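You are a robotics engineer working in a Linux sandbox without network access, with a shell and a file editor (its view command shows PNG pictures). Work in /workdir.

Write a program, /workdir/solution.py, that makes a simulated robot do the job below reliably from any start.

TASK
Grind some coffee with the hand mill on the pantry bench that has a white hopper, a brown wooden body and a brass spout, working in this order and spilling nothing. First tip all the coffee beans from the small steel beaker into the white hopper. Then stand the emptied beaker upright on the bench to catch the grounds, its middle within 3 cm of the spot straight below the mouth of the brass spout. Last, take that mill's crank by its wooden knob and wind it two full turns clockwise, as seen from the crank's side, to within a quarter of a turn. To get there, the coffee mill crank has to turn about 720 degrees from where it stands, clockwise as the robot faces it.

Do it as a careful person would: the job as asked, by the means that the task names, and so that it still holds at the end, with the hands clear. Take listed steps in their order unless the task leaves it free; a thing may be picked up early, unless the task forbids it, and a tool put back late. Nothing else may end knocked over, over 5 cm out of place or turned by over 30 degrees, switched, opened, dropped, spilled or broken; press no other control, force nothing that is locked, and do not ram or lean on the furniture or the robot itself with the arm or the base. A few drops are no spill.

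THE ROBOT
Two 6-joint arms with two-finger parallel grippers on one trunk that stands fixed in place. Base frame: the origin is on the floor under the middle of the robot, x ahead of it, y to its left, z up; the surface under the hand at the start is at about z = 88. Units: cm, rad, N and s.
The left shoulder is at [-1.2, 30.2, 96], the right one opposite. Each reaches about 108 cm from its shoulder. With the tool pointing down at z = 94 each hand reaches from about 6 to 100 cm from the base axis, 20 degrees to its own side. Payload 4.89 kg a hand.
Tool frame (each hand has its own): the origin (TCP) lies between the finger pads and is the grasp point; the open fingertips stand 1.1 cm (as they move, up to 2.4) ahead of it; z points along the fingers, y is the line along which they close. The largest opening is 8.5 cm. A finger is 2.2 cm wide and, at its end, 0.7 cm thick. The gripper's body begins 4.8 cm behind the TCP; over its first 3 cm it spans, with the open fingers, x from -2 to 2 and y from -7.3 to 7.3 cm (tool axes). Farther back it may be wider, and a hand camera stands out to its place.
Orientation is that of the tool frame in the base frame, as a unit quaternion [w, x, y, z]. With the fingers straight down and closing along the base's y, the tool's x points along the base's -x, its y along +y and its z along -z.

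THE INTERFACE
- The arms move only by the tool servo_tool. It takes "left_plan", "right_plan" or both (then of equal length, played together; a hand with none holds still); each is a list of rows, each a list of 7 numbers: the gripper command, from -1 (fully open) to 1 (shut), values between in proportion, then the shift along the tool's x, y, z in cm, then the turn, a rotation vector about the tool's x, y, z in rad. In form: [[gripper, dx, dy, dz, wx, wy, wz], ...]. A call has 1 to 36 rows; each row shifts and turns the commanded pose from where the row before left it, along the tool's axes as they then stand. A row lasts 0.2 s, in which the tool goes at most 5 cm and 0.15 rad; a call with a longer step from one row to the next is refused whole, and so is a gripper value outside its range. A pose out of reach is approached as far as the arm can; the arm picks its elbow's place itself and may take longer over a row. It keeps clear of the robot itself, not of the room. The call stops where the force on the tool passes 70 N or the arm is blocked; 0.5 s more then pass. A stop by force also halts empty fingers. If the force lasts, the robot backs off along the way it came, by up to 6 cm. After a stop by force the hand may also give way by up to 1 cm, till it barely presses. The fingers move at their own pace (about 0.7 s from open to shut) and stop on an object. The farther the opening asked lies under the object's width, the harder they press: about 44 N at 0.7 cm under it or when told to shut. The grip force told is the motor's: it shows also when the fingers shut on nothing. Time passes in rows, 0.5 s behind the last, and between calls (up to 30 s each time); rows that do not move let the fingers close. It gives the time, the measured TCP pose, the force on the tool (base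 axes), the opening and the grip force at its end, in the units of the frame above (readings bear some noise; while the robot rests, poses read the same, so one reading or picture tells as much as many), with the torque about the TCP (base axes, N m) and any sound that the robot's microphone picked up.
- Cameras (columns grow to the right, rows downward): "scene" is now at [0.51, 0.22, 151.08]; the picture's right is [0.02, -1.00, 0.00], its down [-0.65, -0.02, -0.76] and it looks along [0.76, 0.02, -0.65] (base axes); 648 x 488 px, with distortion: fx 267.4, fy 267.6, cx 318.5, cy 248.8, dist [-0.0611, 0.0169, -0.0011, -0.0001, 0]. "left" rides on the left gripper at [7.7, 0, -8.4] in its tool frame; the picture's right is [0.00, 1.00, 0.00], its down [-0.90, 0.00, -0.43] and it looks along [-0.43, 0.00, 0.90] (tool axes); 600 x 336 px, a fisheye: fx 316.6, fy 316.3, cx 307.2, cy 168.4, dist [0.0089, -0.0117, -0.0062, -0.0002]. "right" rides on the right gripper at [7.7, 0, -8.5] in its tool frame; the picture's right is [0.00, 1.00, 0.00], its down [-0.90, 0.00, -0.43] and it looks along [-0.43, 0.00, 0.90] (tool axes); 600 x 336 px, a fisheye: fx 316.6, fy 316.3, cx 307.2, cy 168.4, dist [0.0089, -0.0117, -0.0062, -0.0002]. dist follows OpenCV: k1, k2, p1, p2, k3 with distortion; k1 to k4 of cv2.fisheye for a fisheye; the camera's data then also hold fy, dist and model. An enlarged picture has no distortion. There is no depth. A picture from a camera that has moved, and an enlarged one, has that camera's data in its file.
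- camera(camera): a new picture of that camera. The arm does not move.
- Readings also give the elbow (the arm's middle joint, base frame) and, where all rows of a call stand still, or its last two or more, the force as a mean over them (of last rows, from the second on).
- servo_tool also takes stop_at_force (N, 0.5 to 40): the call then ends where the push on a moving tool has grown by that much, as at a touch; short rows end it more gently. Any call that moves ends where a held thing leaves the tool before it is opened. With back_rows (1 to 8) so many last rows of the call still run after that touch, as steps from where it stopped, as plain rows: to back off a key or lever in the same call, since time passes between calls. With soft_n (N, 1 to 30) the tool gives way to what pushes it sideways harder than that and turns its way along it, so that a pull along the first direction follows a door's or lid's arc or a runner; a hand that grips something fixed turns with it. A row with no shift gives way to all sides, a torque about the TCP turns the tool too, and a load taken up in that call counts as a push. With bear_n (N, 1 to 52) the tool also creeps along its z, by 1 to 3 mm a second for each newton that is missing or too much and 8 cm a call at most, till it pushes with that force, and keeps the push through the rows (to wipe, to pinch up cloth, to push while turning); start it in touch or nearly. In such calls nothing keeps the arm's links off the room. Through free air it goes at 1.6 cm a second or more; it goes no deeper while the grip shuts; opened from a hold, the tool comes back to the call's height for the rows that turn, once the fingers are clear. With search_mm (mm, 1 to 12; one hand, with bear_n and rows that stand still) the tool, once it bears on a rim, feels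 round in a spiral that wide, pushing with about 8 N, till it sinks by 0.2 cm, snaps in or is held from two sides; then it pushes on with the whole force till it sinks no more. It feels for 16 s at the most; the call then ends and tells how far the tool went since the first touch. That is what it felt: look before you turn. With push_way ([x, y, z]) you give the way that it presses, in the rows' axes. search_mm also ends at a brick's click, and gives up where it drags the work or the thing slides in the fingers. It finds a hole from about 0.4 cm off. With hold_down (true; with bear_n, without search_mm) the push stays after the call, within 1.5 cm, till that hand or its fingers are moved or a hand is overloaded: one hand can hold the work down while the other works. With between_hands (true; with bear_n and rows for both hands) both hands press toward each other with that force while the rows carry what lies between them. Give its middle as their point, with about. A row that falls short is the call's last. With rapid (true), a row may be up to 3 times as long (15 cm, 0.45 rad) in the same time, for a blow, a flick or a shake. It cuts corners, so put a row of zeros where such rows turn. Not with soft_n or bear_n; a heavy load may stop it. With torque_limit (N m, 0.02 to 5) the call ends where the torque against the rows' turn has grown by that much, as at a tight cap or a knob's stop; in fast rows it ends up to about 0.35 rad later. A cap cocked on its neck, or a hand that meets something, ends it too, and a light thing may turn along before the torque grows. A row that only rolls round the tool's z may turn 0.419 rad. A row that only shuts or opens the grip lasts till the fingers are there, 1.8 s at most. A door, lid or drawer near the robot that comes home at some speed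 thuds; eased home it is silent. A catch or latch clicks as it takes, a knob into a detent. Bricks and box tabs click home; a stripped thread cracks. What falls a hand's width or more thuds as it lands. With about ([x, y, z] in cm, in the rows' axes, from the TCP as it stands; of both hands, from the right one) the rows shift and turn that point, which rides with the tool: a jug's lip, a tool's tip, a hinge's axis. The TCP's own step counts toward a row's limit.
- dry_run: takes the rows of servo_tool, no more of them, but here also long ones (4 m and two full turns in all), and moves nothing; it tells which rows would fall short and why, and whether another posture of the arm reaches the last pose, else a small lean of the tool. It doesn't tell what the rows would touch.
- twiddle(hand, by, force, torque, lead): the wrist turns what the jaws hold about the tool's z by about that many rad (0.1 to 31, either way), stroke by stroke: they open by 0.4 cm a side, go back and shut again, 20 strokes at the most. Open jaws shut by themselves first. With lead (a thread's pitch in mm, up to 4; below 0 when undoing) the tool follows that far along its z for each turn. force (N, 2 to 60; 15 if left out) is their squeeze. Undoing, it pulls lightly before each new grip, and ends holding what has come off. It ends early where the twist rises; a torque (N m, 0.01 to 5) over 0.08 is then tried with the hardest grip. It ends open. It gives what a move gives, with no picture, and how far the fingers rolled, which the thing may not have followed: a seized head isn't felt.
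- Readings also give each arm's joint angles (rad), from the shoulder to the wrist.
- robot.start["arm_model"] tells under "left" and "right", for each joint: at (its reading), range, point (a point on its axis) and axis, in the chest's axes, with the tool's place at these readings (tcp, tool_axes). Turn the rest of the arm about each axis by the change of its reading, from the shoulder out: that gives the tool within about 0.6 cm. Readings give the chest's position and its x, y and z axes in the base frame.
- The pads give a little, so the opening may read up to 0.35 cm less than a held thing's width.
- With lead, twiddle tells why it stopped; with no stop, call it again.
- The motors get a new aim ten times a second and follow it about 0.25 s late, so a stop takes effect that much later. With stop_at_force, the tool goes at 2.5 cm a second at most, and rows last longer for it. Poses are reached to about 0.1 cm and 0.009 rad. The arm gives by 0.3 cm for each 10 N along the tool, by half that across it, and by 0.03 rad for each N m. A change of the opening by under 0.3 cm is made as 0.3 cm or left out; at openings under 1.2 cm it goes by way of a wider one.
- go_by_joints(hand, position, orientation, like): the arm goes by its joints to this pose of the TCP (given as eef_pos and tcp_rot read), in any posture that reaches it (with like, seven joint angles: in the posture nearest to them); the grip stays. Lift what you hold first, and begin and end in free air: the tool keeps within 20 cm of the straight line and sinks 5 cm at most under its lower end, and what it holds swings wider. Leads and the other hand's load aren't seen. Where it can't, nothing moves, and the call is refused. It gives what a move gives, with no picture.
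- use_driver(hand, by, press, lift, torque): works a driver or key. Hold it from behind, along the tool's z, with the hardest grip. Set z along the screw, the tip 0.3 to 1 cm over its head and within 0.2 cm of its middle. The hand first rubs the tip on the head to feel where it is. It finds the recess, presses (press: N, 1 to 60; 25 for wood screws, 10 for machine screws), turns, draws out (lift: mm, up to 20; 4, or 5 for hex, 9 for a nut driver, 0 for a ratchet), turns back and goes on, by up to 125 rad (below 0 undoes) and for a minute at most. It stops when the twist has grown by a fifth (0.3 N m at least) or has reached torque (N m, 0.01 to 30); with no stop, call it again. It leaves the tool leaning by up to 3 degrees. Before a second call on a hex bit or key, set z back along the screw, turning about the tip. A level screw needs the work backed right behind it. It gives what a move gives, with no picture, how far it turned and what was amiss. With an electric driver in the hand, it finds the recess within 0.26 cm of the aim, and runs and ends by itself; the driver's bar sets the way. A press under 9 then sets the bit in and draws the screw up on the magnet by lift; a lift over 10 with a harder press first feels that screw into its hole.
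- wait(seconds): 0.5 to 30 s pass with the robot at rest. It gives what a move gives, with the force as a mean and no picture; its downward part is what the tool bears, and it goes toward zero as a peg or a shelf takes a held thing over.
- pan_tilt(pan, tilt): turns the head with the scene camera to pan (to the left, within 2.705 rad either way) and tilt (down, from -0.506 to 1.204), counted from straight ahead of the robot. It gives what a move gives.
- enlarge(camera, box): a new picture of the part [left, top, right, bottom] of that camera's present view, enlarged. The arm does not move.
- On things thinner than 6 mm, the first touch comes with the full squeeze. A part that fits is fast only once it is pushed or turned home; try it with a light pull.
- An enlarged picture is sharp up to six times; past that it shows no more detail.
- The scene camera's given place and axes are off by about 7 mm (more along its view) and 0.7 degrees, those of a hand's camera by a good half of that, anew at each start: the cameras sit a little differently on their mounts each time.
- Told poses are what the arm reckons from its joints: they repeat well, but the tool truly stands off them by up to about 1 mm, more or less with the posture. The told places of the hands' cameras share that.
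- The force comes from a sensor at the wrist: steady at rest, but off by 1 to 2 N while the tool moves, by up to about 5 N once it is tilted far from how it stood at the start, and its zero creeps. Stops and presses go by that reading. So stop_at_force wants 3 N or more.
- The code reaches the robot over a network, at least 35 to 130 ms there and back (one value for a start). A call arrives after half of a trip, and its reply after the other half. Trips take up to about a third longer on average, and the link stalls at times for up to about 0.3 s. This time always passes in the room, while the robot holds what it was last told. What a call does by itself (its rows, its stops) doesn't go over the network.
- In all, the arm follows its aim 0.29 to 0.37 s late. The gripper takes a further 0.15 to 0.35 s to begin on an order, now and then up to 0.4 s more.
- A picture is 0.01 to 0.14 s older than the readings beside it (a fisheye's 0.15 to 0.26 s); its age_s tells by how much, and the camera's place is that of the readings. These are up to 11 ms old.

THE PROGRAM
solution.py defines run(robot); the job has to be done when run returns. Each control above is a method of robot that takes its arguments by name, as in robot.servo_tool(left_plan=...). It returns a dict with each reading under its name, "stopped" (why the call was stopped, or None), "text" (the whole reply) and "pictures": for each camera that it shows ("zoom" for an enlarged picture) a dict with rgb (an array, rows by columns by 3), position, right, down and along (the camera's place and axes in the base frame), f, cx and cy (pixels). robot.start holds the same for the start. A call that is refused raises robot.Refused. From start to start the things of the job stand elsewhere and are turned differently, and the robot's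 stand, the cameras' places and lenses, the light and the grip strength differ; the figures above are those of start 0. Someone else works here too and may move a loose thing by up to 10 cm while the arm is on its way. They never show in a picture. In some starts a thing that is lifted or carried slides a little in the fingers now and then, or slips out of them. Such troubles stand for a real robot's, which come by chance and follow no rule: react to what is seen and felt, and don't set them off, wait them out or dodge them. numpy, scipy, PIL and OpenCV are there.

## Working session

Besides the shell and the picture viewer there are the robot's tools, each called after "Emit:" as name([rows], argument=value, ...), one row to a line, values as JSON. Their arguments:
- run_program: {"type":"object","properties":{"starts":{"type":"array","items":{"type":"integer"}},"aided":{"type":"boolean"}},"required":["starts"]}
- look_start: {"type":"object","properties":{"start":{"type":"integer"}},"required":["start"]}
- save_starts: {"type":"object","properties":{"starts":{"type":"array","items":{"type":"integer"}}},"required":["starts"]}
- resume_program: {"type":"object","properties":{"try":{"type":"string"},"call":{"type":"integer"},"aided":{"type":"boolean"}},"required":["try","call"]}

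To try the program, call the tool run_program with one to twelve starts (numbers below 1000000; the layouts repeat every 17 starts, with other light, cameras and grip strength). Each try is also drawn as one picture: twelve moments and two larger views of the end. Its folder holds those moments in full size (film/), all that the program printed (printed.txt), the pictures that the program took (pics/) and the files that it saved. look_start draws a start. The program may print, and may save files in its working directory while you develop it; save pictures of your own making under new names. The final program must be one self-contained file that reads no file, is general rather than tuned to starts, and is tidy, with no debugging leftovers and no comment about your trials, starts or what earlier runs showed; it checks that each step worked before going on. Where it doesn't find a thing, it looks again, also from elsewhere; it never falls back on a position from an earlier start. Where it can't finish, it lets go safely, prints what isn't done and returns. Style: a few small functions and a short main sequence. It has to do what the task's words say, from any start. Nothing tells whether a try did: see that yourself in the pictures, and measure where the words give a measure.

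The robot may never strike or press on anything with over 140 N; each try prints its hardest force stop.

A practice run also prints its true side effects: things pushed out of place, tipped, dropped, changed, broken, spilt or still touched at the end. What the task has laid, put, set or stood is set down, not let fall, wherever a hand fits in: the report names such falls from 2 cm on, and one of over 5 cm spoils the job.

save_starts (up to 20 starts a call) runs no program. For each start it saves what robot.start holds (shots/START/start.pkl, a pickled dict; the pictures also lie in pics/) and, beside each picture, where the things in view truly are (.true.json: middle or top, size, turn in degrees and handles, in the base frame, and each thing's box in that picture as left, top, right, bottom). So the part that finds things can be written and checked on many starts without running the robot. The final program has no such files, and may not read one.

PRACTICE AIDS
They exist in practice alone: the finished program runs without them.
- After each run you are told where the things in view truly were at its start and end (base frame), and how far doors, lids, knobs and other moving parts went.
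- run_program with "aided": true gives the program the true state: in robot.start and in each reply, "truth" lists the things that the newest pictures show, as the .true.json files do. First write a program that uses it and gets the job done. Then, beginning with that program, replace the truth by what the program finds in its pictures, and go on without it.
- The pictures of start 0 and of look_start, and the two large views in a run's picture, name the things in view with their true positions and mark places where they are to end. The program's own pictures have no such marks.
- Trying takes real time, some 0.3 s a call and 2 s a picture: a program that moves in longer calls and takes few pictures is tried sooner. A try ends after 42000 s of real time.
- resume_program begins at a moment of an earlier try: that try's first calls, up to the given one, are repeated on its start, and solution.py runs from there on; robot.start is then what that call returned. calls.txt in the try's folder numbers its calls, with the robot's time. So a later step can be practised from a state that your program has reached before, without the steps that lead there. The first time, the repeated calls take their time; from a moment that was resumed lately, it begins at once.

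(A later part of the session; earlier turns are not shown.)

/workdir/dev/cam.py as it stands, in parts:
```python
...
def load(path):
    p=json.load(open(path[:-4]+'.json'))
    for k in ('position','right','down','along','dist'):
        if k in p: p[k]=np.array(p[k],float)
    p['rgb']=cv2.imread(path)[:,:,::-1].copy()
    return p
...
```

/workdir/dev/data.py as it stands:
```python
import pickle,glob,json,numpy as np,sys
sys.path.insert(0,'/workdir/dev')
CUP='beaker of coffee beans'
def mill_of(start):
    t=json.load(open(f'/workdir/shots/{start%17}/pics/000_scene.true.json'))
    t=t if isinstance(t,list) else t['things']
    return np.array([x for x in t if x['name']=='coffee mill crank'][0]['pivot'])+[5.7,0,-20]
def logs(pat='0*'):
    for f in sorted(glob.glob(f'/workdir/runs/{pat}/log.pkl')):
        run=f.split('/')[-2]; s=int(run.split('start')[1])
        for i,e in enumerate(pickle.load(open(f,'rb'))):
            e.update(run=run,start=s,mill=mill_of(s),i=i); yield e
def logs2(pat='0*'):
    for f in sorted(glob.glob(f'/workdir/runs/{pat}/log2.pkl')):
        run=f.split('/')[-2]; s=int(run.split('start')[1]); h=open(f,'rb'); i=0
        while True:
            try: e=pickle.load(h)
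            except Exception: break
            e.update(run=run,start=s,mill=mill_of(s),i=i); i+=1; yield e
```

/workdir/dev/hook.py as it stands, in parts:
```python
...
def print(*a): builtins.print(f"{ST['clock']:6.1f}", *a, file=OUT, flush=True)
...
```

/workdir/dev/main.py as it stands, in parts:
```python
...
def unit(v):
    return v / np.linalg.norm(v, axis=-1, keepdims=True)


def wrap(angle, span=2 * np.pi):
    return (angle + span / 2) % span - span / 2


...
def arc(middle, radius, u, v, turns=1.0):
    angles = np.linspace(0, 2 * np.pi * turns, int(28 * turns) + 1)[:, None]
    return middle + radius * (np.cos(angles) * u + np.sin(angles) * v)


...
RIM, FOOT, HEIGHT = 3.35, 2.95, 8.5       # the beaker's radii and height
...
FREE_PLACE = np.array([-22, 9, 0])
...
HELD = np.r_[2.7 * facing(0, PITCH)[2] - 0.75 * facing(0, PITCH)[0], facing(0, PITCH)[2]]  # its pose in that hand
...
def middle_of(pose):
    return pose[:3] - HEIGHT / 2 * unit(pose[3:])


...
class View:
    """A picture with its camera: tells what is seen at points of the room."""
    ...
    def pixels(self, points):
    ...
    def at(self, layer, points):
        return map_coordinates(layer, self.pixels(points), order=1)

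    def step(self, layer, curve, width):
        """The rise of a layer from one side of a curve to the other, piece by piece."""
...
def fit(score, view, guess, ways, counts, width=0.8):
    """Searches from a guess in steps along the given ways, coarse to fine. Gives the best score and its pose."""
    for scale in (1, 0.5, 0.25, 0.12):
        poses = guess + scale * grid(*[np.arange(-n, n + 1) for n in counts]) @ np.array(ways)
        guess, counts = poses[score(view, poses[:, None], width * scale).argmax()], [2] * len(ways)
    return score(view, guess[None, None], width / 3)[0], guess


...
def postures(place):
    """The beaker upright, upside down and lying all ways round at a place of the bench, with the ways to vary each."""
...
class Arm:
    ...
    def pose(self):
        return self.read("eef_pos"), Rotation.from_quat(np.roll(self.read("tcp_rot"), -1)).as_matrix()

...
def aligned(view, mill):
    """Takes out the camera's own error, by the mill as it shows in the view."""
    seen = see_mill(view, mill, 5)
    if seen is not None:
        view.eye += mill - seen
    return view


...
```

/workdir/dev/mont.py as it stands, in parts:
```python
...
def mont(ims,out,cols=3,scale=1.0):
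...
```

```bash
cd /workdir && python3 -c "
import sys; sys.path.insert(0,'dev')
from data import *; from mont import mont; import cv2; from main import *
L=list(logs2('014_start3')); O=[e for e in logs('010_start[0489]') if e['tag'] in('placed','lost3','staged')]
print([(e['run'],e['tag']) for e in O])
ims=[]
for e in [L[i] for i in (8,9,12)]+list(logs2('014_start1'))[-1:]+O[:2]:
    v=View(e['pic'])
    w=cv2.GaussianBlur(v.warmth,(0,0),1.5)
    g=np.hypot(*np.gradient(v.light))
    for i in (e['pic']['rgb'][:,:,::-1],np.clip(128+w*600,0,255),np.clip(g*255/0.05,0,255)):
        i=np.uint8(i); i=i if i.ndim==3 else cv2.cvtColor(i,cv2.COLOR_GRAY2BGR)
        ims.append(cv2.resize(i,(500,280)))
mont(ims,'pics/a.png',3,1)
"
```

```text
[('010_start0', 'staged'), ('010_start0', 'lost3'), ('010_start4', 'placed'), ('010_start4', 'placed'), ('010_start8', 'lost3'), ('010_start9', 'lost3')]
```

View /workdir/pics/a.png

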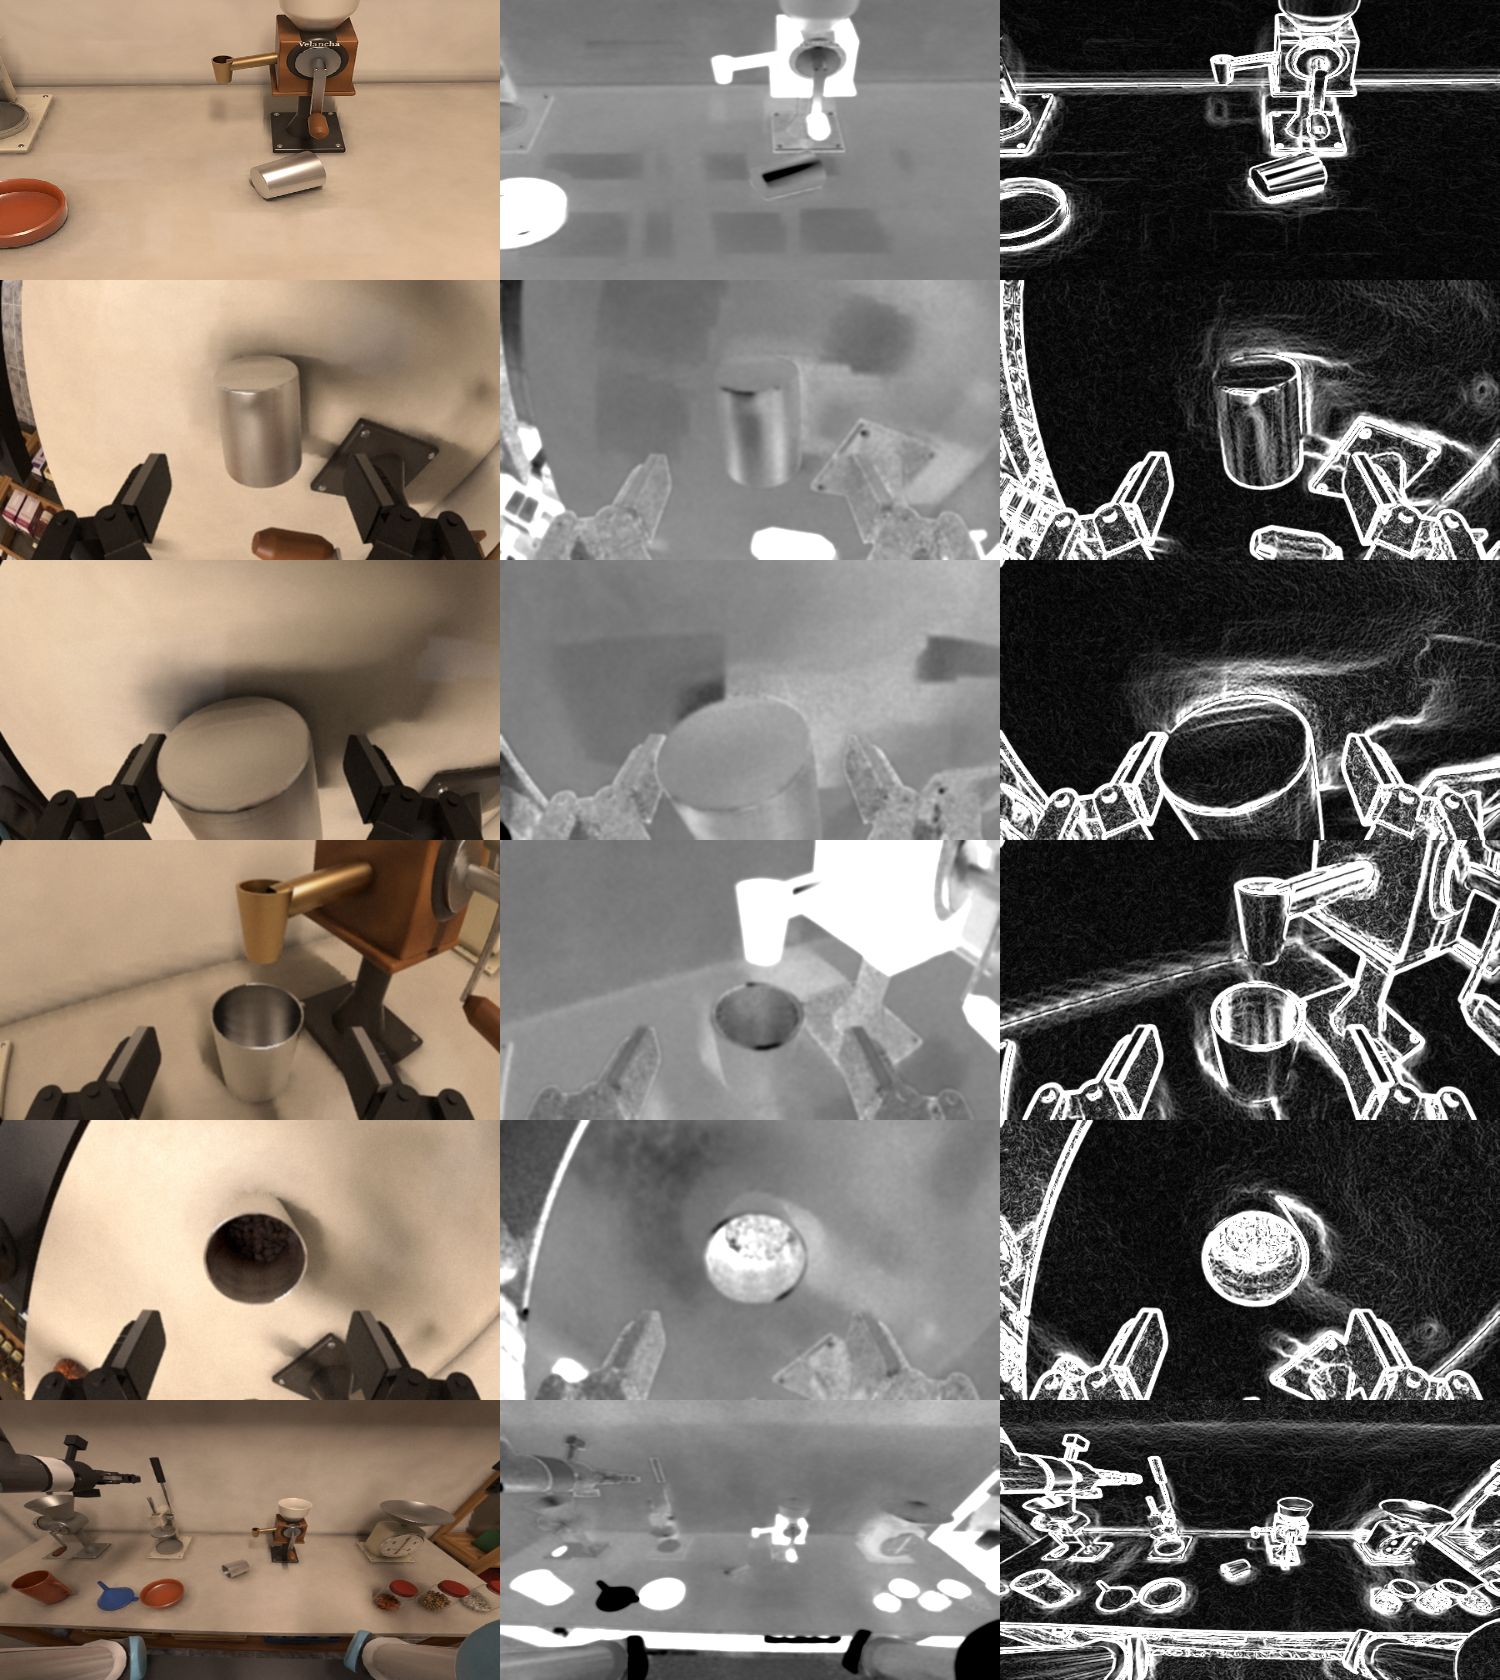

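```bash
cd /workdir && python3 -c "
import sys; sys.path.insert(0,'dev')
from data import *; from mont import mont; import cv2; from main import *
from collections import Counter
print(Counter((e['tag']) for e in logs('01[012]*')))
ims=[]
for e in logs('01[012]*'):
    t=e['truth'].get(CUP)
    if t and e['tag'] in('lost3','lost2'):
        v=View(e['pic']); r,c=v.pixels(np.array(t['centre'])).astype(int); h=int(9*e['pic']['f']/np.linalg.norm(v.eye-t['centre']))
        i=np.pad(e['pic']['rgb'][:,:,::-1],((200,200),(200,200),(0,0)))[200+r-h:200+r+h,200+c-h:200+c+h]
        i=cv2.resize(i,(240,240),interpolation=cv2.INTER_CUBIC); cv2.putText(i,e['run']+' '+e['tag'],(4,14),0,.5,(0,255,0),1); ims.append(i)
mont(ims,'pics/a.png',6,1)
"
```

```text
Counter({'released': 42, 'scene': 29, 'high': 27, 'near': 27, 'at': 27, 'placed': 26, 'held': 22, 'lifted': 21, 'front': 21, 'mill': 20, 'up': 19, 'roll30': 19, 'roll75': 19, 'roll100': 19, 'roll120': 19, 'rolled': 19, 'emptied': 19, 'crank': 17, 'low': 14, 'spot': 13, 'knob': 11, 'lost': 9, 'lost2': 9, 'lost3': 9, 'end': 6, 'topheld': 5, 'topcarried': 5, 'staged': 5})
```

View /workdir/pics/a.png

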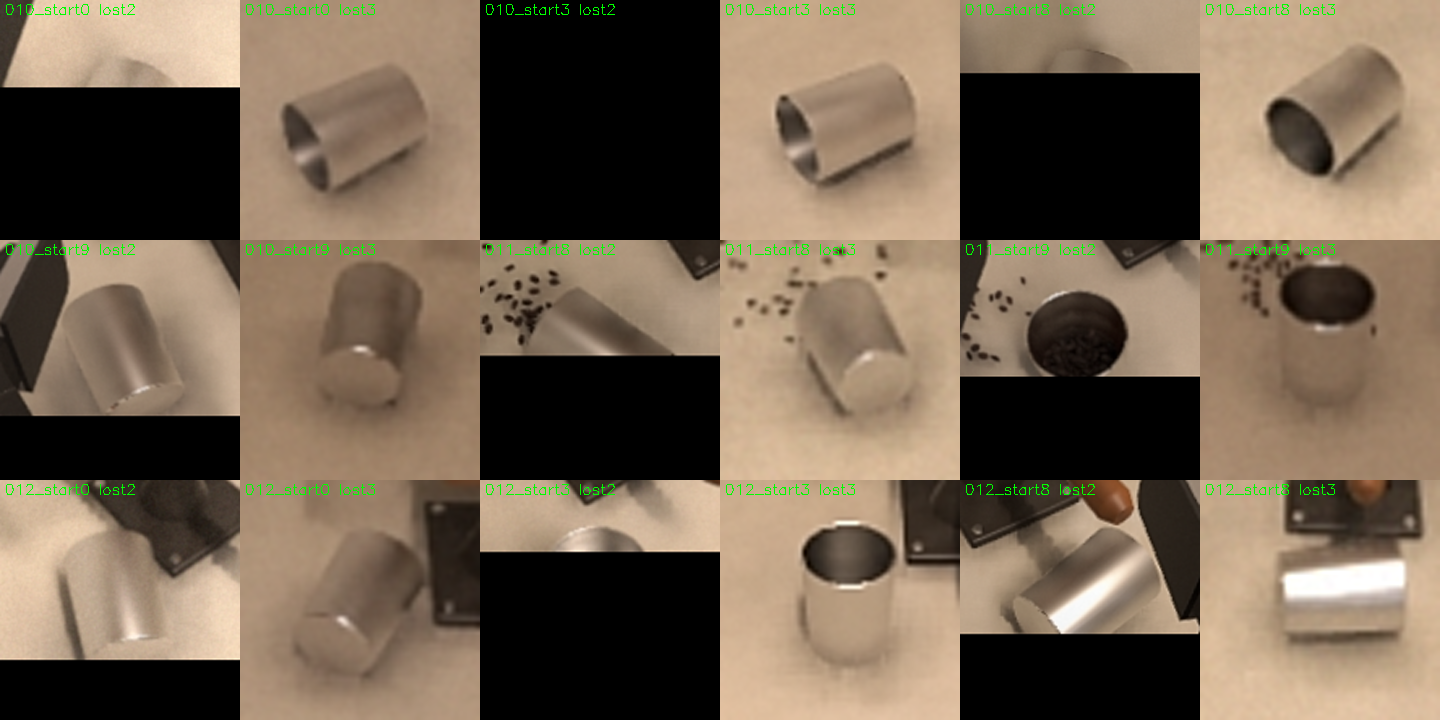

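```bash
cd /workdir && cat > dev/dset.py <<'EOF'
import sys; sys.path.insert(0,'/workdir/dev')
from data import *
YAW={'010_start0':125,'010_start3':120,'010_start8':140,'010_start9':-10,'011_start8':30,'012_start0':-35,'012_start8':88}
Y14={**dict.fromkeys((7,8,9,10,11),-77),**dict.fromkeys((13,14,15,16),87),**dict.fromkeys((18,19,20,21,22,24,25,26,27,28),79),**dict.fromkeys((30,31,32),-129),**dict.fromkeys((34,35,36),-113)}
def items():
    out=[]
    def add(e,yaw,far):
        t=e['truth'].get(CUP)
        if t: out.append(dict(name=f"{e['run']}#{e['i']} {e['tag'][:8]}",pic=e['pic'],c=np.array(t['centre']),yaw=yaw if t['tilt']>45 else None,far=far,mill=e['mill']))
    for e in logs('01[012]*'):
        if e['tag']=='lost3' or e['tag']=='end' or (e['tag']=='scene' and e['run'][:3]=='010'): add(e,YAW.get(e['run']),True)
        if e['tag'] in('near','staged','placed') and e['run'][:3]=='010': add(e,None,False)
    for e in logs2('014*'):
        if e['tag'] in('approach','views_of_bench','stand_under_spout'): add(e,Y14.get(e['i']),e['cam']!='left')
    return out
if __name__=='__main__':
    I=items(); pickle.dump(I,open('/workdir/dev/dset.pkl','wb')); print(len(I),sum(i['far'] for i in I))
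EOF
python3 dev/dset.py
cat > dev/s2.py <<'EOF'
from main import *
import main
def edge(view, curve, width, eps=0.06):
    """How well edges of the picture run along a curve."""
    ends = view.pixels(curve)
    middle, way = (ends[..., 1:] + ends[..., :-1]) / 2, np.diff(ends)
    way = way * np.maximum(1.2, width * view.camera["f"] / np.linalg.norm(curve[..., 1:, :] - view.eye, axis=-1)) / (np.hypot(*way) + 1e-9)
    across, along = (np.nan_to_num(np.subtract(*(map_coordinates(view.light, middle + s * d, order=1, cval=np.nan) for s in (1, -1)))) ** 2 for d in (np.stack([way[1], -way[0]]), way))
    return ((across - along) / (across + along + eps ** 2)).mean(-1)
def feats(view, pose, width):
    mouth, axis = pose[..., :3], unit(pose[..., 3:])
    sight = unit(view.eye - middle_of2(pose))
    side = unit(np.cross(axis, sight)); near = np.cross(side, axis)
    open_ = np.sum(axis * sight, -1, keepdims=True) > 0
    def ring(depth, turns, shrink=0, sign=1):
        d = np.where(open_, depth, 1 - depth)
        return arc(mouth - d * HEIGHT * axis, RIM + d * (FOOT - RIM) - shrink, side, sign * near, turns)
    front, back = ring(0, 1), ring(1, 0.5)
    flanks = [np.linspace(front[:, i], back[:, i], 10, axis=1) for i in (0, 14)]
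    wall = np.concatenate([ring(d, 0.5)[:, 2:-2] for d in (0.2, 0.5, 0.8)], 1)
    shown = np.clip(5 * np.abs(np.sum(axis * unit(view.eye - front.mean(1, keepdims=True)), -1))[:, 0]-0.3, 0, 1)*(np.sum(np.where(open_,axis,-axis) * unit(view.eye - front.mean(1, keepdims=True)), -1)[:,0]>0)
    wl = view.at(view.light, wall)
    inside = view.at(view.light, ring(0, 1, 0.7))
    dark = np.tanh((np.median(wl,-1)[:,None]-inside) / 0.4).mean(-1)
    o=open_[:,0,0]
    streak = edge(view, np.linspace(ring(0.15,.5)[:,3:-3:2], ring(.85,.5)[:,3:-3:2], 4, axis=2), width, 0.1).mean(-1)
    ms = np.tanh(view.step(view.light, front if False else arc(mouth, RIM, near, side), width)/0.3).mean(-1)
    return np.stack([edge(view, front[:,14:], width), edge(view, front[:,:15], width), edge(view, back, width), (edge(view, flanks[0], width) + edge(view, flanks[1], width)) / 2,
                     np.isnan(view.at(view.plain, wall)).mean(-1), streak, shown*o, shown*o*dark, shown*o*ms, shown*~o, shown*~o*np.abs(dark)], -1)
def middle_of2(pose): return pose[..., :3] - HEIGHT / 2 * unit(pose[..., 3:])
NAMES='farlip nearlip back flanks notplain streak open open*dark open*ms foot foot*dark'.split()
W=np.array([.2,.2,.2,.4,-1.,.2,-.35,.3,.3,0,-.4])
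def score(view,pose,width): return feats(view,pose,width)@W
EOF
cat > dev/t6.py <<'EOF'
import sys,time,pickle; sys.path.insert(0,'dev')
import s2; from s2 import *
from multiprocessing import Pool
np.set_printoptions(precision=2,suppress=True,linewidth=200)
def kind(b): return "U" if b[5] > .9 else "D" if b[5] < -.9 else "L%d" % np.degrees(np.arctan2(b[4], b[3]))
def good(it,b,flip=False):
    if np.linalg.norm((middle_of(b)-it['c'])[:2])>(3.2 if it['far'] else 2.2): return False
    if it['yaw'] is None: return b[5]>.9
    return abs(b[5])<.5 and abs(wrap(np.arctan2(b[4],b[3])-np.radians(it['yaw']),np.pi if flip else 2*np.pi))<.4
def one(it):
    v=View(it['pic']); 
    if it['far']: v=aligned(v,it['mill'])
    place=it['mill']+FREE_PLACE+[4,0,0] if it['far'] else np.r_[it['c'][:2]+[2.3,-1.6],88]; reach=30 if it['far'] else 12
    R=sorted((fit(score,v,g,w,[reach,reach,0][:len(w)]) for g,w in postures(place)),key=lambda r:-r[0])
    return [(s,p,feats(v,p[None,None],.27)[0],good(it,p),good(it,p,True)) for s,p in R]
if __name__=='__main__':
    I=pickle.load(open('dev/dset.pkl','rb')); t=time.time()
    with Pool(2) as P: RR=P.map(one,I)
    pickle.dump(RR,open('dev/t6.pkl','wb'))
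    for it,R in zip(I,RR):
        g=next((r for r in R if r[3]),None); f=next((r for r in R if not r[4]),None); fl=next((r for r in R if r[4] and not r[3]),None)
        if g is None or g[0]-f[0]<.2 or (fl and g[0]-fl[0]<.05):
            print(it['name'],it['yaw'],'| good',g and f"{g[0]:.2f} {g[2]}",'| flip',fl and f'{fl[0]:.2f}','| false %.2f'%f[0],kind(f[1]),(middle_of(f[1])-it['c'])[:2],f[2])
    print(time.time()-t)
EOF
OMP_NUM_THREADS=1 python3 dev/t6.py
```

```text
93 43
010_start12#17 placed None | good 0.58 [ 0.39  0.67 -0.02  0.63  0.03  0.27  1.    0.96  0.52  0.    0.  ] | flip None | false 0.50 L-102 [4.17 6.39] [0.87 0.89 0.08 0.31 0.   0.05 0.   0.   0.   0.   0.  ]
010_start12#18 placed None | good 0.58 [0.53 0.66 0.21 0.49 0.03 0.12 1.   0.96 0.58 0.   0.  ] | flip None | false 0.40 L90 [  7.93 -12.71] [0.04 0.13 0.77 0.54 0.   0.16 1.   0.86 0.18 0.   0.  ]
010_start6#0 scene None | good 0.90 [ 0.97  0.93  0.46  0.5   0.   -0.05  1.    1.    0.97  0.    0.  ] | flip None | false 0.75 L174 [ 7.98 -0.68] [ 0.98  0.95 -0.    0.29  0.   -0.01  1.    1.    0.99  0.    0.  ]
010_start7#18 placed None | good 0.62 [0.64 0.77 0.28 0.55 0.03 0.09 1.   0.96 0.43 0.   0.  ] | flip None | false 0.54 L40 [  9.23 -14.29] [ 0.85  0.96  0.01  0.35  0.    0.19  0.    0.   -0.    0.    0.  ]
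010_start9#17 lost3 -10 | good 0.46 [ 0.33  0.3   0.88  0.69  0.    0.23  0.   -0.   -0.    1.    0.4 ] | flip None | false 0.52 L-85 [14.69 -5.68] [ 0.92  0.9   0.39  0.17  0.    0.05  0.    0.   -0.    0.    0.  ]
010_start9#18 scene -10 | good 0.47 [ 0.37  0.26  0.88  0.67  0.    0.23  0.   -0.   -0.    1.    0.37] | flip None | false 0.53 L91 [15.06 -5.72] [0.92 0.93 0.28 0.24 0.   0.03 0.   0.   0.   0.   0.  ]
011_start8#10 lost3 30 | good 0.38 [ 0.33  0.15  0.37  0.68  0.    0.13  0.   -0.   -0.    1.    0.24] | flip None | false 0.57 L-88 [15.5  -4.06] [ 0.91  0.9   0.35  0.32  0.    0.02  0.    0.   -0.    0.    0.  ]
012_start0#23 lost3 -35 | good 0.30 [ 0.4   0.14  0.15  0.53  0.    0.19  0.   -0.   -0.    1.    0.22] | flip None | false 0.52 L-94 [12.72  0.15] [ 0.88  0.87  0.44  0.19  0.    0.01  0.    0.   -0.    0.    0.  ]
012_start8#17 lost3 88 | good 0.62 [0.48 0.11 0.34 0.75 0.   0.64 0.   0.   0.   0.   0.  ] | flip 0.69 | false 0.56 L-88 [21.45  9.34] [ 0.91  0.9   0.34  0.31  0.    0.03  0.    0.   -0.    0.    0.  ]
014_start3#7 views_of -77 | good 0.63 [ 0.54 -0.03  0.28  0.8   0.    0.77  0.   -0.    0.    0.83  0.  ] | flip 0.52 | false 0.51 L-90 [22.3   7.12] [ 0.87  0.86  0.27  0.27  0.    0.02  0.    0.   -0.    0.    0.  ]
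014_start3#8 views_of -77 | good 0.54 [ 0.57  0.03  0.37  0.66  0.    0.5   0.   -0.    0.    1.    0.05] | flip 0.21 | false 0.54 L-91 [23.18  6.99] [ 0.86  0.84  0.37  0.32  0.   -0.02  0.    0.   -0.    0.    0.  ]
014_start3#10 approach -77 | good 0.66 [ 0.39  0.21  0.97  0.86  0.    0.45  0.   -0.   -0.    1.    0.22] | flip None | false 0.47 L-11 [ -3.57 -15.34] [ 0.98  0.97 -0.02  0.2   0.    0.02  0.    0.    0.    0.    0.  ]
014_start3#13 views_of 87 | good 0.69 [ 0.35  0.26  0.49  0.87  0.    0.62  0.   -0.    0.    0.    0.  ] | flip 0.53 | false 0.51 L-90 [ 29.1  -15.38] [ 0.87  0.86  0.28  0.26  0.    0.02  0.    0.   -0.    0.    0.  ]
014_start3#14 views_of 87 | good 0.68 [ 0.32  0.14  0.59  0.93  0.    0.52  0.   -0.   -0.    0.44  0.02] | flip None | false 0.54 L-91 [ 29.85 -15.51] [ 0.87  0.85  0.39  0.31  0.   -0.03  0.    0.   -0.    0.    0.  ]
014_start3#18 views_of 79 | good 0.67 [ 0.48  0.64  0.17  0.74  0.    0.58  0.   -0.    0.    0.    0.  ] | flip 0.58 | false 0.53 L-74 [-2.81  0.53] [ 0.53  0.3   0.29  0.54  0.    0.44  0.   -0.   -0.    0.    0.  ]
014_start3#19 views_of 79 | good 0.71 [ 0.37  0.3   0.61  0.96  0.    0.43  0.   -0.   -0.    0.26  0.04] | flip 0.44 | false 0.53 L-91 [27.77 -3.71] [ 0.86  0.84  0.36  0.3   0.   -0.02  0.    0.   -0.    0.    0.  ]
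014_start3#20 approach 79 | good 0.77 [ 0.63  0.41  0.62  0.89  0.    0.4   0.    0.   -0.    0.    0.  ] | flip 0.74 | false 0.50 L69 [-1.93  1.21] [ 0.44  0.12  0.37  0.54  0.    0.5   0.    0.   -0.    0.    0.  ]
014_start3#24 views_of 79 | good 0.69 [ 0.54  0.54  0.26  0.77  0.    0.57  0.   -0.    0.    0.    0.  ] | flip 0.65 | false 0.50 L-90 [26.99  2.72] [ 0.87  0.86  0.26  0.25  0.    0.02  0.    0.   -0.    0.    0.  ]
014_start3#25 views_of 79 | good 0.72 [ 0.51  0.48  0.39  0.86  0.    0.53  0.   -0.   -0.    0.    0.  ] | flip 0.71 | false 0.53 L-90 [27.87  2.59] [ 0.85  0.87  0.37  0.3   0.   -0.02  0.    0.    0.    0.    0.  ]
014_start3#26 approach 79 | good 0.51 [ 0.58  0.32  0.49  0.39  0.    0.39  0.   -0.   -0.    1.    0.03] | flip None | false 0.49 L-174 [-2.76 11.89] [ 0.72  0.65 -0.08  0.46  0.    0.25  0.    0.   -0.    0.    0.  ]
014_start3#34 views_of -113 | good 0.62 [0.53 0.36 0.51 0.93 0.   0.34 0.4  0.01 0.11 0.   0.  ] | flip 0.75 | false 0.51 L-90 [33.1   8.52] [ 0.87  0.86  0.26  0.27  0.    0.02  0.    0.   -0.    0.    0.  ]
97.26982116699219
```

```bash
cd /workdir && cat > dev/t7.py <<'EOF'
import pickle,numpy as np,sys
from scipy.optimize import minimize
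np.set_printoptions(precision=2,suppress=True,linewidth=200)
RR=pickle.load(open('dev/t6.pkl','rb'))
def ex(f):
    fl,nl,b,fk,npl,st,o,od,om,ft,fd=f; sh=o+ft
    return np.array([(fl+nl)/2,(fl+nl)/2*sh,b,fk,npl,st,o,od,om,ft,fd,1])
N='lips lips*shown back flanks notplain streak open open*dark open*ms foot foot*dark 1'.split()
P=np.array([ex(next(r for r in R if r[3])[2]) for R in RR if any(r[3] for r in R)]); Q=np.array([ex(r[2]) for R in RR for r in R if not r[4]])
for drop in ([],[8],[7],[8,10],[8,10,9],[1,8,10],[2,8,10,9]):
    m=np.ones(len(N)); m[drop]=0
    L=lambda w:np.logaddexp(0,-(P*m)@w).sum()+np.logaddexp(0,(Q*m)@w).sum()+.01*w[:-1]@w[:-1]
    w=minimize(L,np.zeros(len(N))).x; s=w[3]/.4
    print({n:round(x/s,2) for n,x,k in zip(N,w,m) if k},'loss %.1f'%L(w),np.sort(P@w/s)[:4],np.sort(Q@w/s)[-4:])
EOF
python3 dev/t7.py
```

```text
{'lips': np.float64(0.15), 'lips*shown': np.float64(0.08), 'back': np.float64(0.16), 'flanks': np.float64(0.4), 'notplain': np.float64(-0.15), 'streak': np.float64(0.22), 'open': np.float64(-0.2), 'open*dark': np.float64(0.14), 'open*ms': np.float64(0.15), 'foot': np.float64(0.05), 'foot*dark': np.float64(-0.24), '1': np.float64(-0.49)} loss 36.3 [-0.15 -0.08 -0.08 -0.05] [-0.02 -0.02 -0.02 -0.01]
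{'lips': np.float64(0.19), 'lips*shown': np.float64(0.16), 'back': np.float64(0.21), 'flanks': np.float64(0.4), 'notplain': np.float64(-0.19), 'streak': np.float64(0.24), 'open': np.float64(-0.21), 'open*dark': np.float64(0.22), 'foot': np.float64(0.03), 'foot*dark': np.float64(-0.32), '1': np.float64(-0.54)} loss 38.6 [-0.19 -0.11 -0.07 -0.04] [-0.02 -0.01 -0.01  0.  ]
{'lips': np.float64(0.15), 'lips*shown': np.float64(0.09), 'back': np.float64(0.16), 'flanks': np.float64(0.4), 'notplain': np.float64(-0.17), 'streak': np.float64(0.22), 'open': np.float64(-0.1), 'open*ms': np.float64(0.19), 'foot': np.float64(0.05), 'foot*dark': np.float64(-0.24), '1': np.float64(-0.49)} loss 37.3 [-0.15 -0.09 -0.08 -0.06] [-0.03 -0.02 -0.02 -0.02]
{'lips': np.float64(0.16), 'lips*shown': np.float64(0.1), 'back': np.float64(0.13), 'flanks': np.float64(0.4), 'notplain': np.float64(-0.46), 'streak': np.float64(0.31), 'open': np.float64(-0.2), 'open*dark': np.float64(0.28), 'foot': np.float64(-0.07), '1': np.float64(-0.54)} loss 61.0 [-0.25 -0.19 -0.15 -0.07] [0.02 0.05 0.06 0.06]
{'lips': np.float64(0.25), 'lips*shown': np.float64(0.0), 'back': np.float64(0.12), 'flanks': np.float64(0.4), 'notplain': np.float64(-0.48), 'streak': np.float64(0.32), 'open': np.float64(-0.14), 'open*dark': np.float64(0.28), '1': np.float64(-0.59)} loss 61.6 [-0.23 -0.17 -0.14 -0.07] [0.03 0.06 0.06 0.06]
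{'lips': np.float64(0.25), 'back': np.float64(0.13), 'flanks': np.float64(0.4), 'notplain': np.float64(-0.46), 'streak': np.float64(0.3), 'open': np.float64(-0.16), 'open*dark': np.float64(0.29), 'foot': np.float64(-0.02), '1': np.float64(-0.57)} loss 61.4 [-0.24 -0.18 -0.14 -0.07] [0.03 0.05 0.05 0.06]
{'lips': np.float64(0.18), 'lips*shown': np.float64(0.03), 'flanks': np.float64(0.4), 'notplain': np.float64(-0.43), 'streak': np.float64(0.22), 'open': np.float64(-0.11), 'open*dark': np.float64(0.21), '1': np.float64(-0.47)} loss 64.7 [-0.16 -0.13 -0.12 -0.09] [0.02 0.03 0.04 0.05]
```

```bash
cd /workdir && cp dev/main.py dev/main_v1.py && python3 - <<'EOF'
import sys; sys.path.insert(0,'dev')
from data import *; from main import *
np.set_printoptions(precision=2,suppress=True,linewidth=200)
R={}
for e in logs('01[012]*'):
    if e['tag'] in('held','lifted','front','up','emptied','low','spot','rolled','roll120','roll100') and e['truth'].get(CUP) and abs(e['R'][2,2])<.9:
        v=View(e['pic']); T=e['R']; x,y,z=T.T
        ways = [np.r_[0.25 * x, 0, 0, 0], np.r_[0.25 * y, 0, 0, 0], np.r_[0.25 * z, 0, 0, 0], np.r_[0, 0, 0, 0.07 * z]]
        s,p=fit(mouth_score,v,np.r_[e['p']+T@HELD[:3],T@HELD[3:]],ways,[9,2,6,3],.15)
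        a=unit(p[3:]); pts=np.vstack([arc(p[:3],r,y,np.cross(a,y)) for r in (.8,1.6,2.4)])
        R.setdefault(e['tag'],[]).append([s,v.at(v.warmth,pts).mean(),v.at(v.light,pts).mean()])
for k,r in R.items(): r=np.array(r); print(k,len(r),'mean',r.mean(0),'min',r.min(0),'max',r.max(0))
for s in range(17):
    T=json.load(open(f'shots/{s}/pics/000_scene.true.json')); T=T if isinstance(T,list) else T['things']; m=mill_of(s)
    print(s,m[:2],[(x['name'][:10],(np.array(x['centre'])-m).round(0).tolist(),x['size']) for x in T if x.get('centre') and x['name']!='coffee mill' and np.linalg.norm((np.array(x['centre'])-m)[:2])<48])
EOF
```

```text
held 22 mean [ 0.96  0.18 -1.5 ] min [ 0.68 -0.04 -1.74] max [ 0.99  0.3  -0.74]
lifted 21 mean [ 0.98  0.2  -1.58] min [ 0.84  0.11 -1.74] max [ 0.99  0.39 -1.31]
front 21 mean [ 0.97  0.18 -1.53] min [ 0.83  0.11 -1.62] max [ 0.99  0.24 -1.31]
up 19 mean [ 0.93  0.22 -1.59] min [ 0.71  0.18 -1.67] max [ 0.98  0.32 -1.54]
roll100 19 mean [ 0.93  0.17 -1.99] min [ 0.67  0.09 -2.23] max [ 0.99  0.3  -1.83]
roll120 19 mean [ 0.89  0.06 -1.72] min [ 0.62 -0.02 -2.2 ] max [ 0.98  0.15 -1.24]
rolled 19 mean [ 0.91 -0.01 -1.42] min [ 0.78 -0.04 -1.57] max [ 0.96  0.06 -1.1 ]
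emptied 19 mean [ 0.71 -0.06 -0.76] min [ 0.51 -0.07 -0.95] max [ 0.81 -0.05 -0.45]
low 14 mean [ 0.85 -0.07 -0.68] min [ 0.63 -0.08 -0.84] max [ 0.9  -0.05 -0.4 ]
spot 13 mean [ 0.84 -0.05 -0.69] min [ 0.65 -0.06 -0.85] max [ 0.9  -0.04 -0.43]Traceback (most recent call last):
  File "<stdin>", line 15, in <module>
KeyError: 'size'
```

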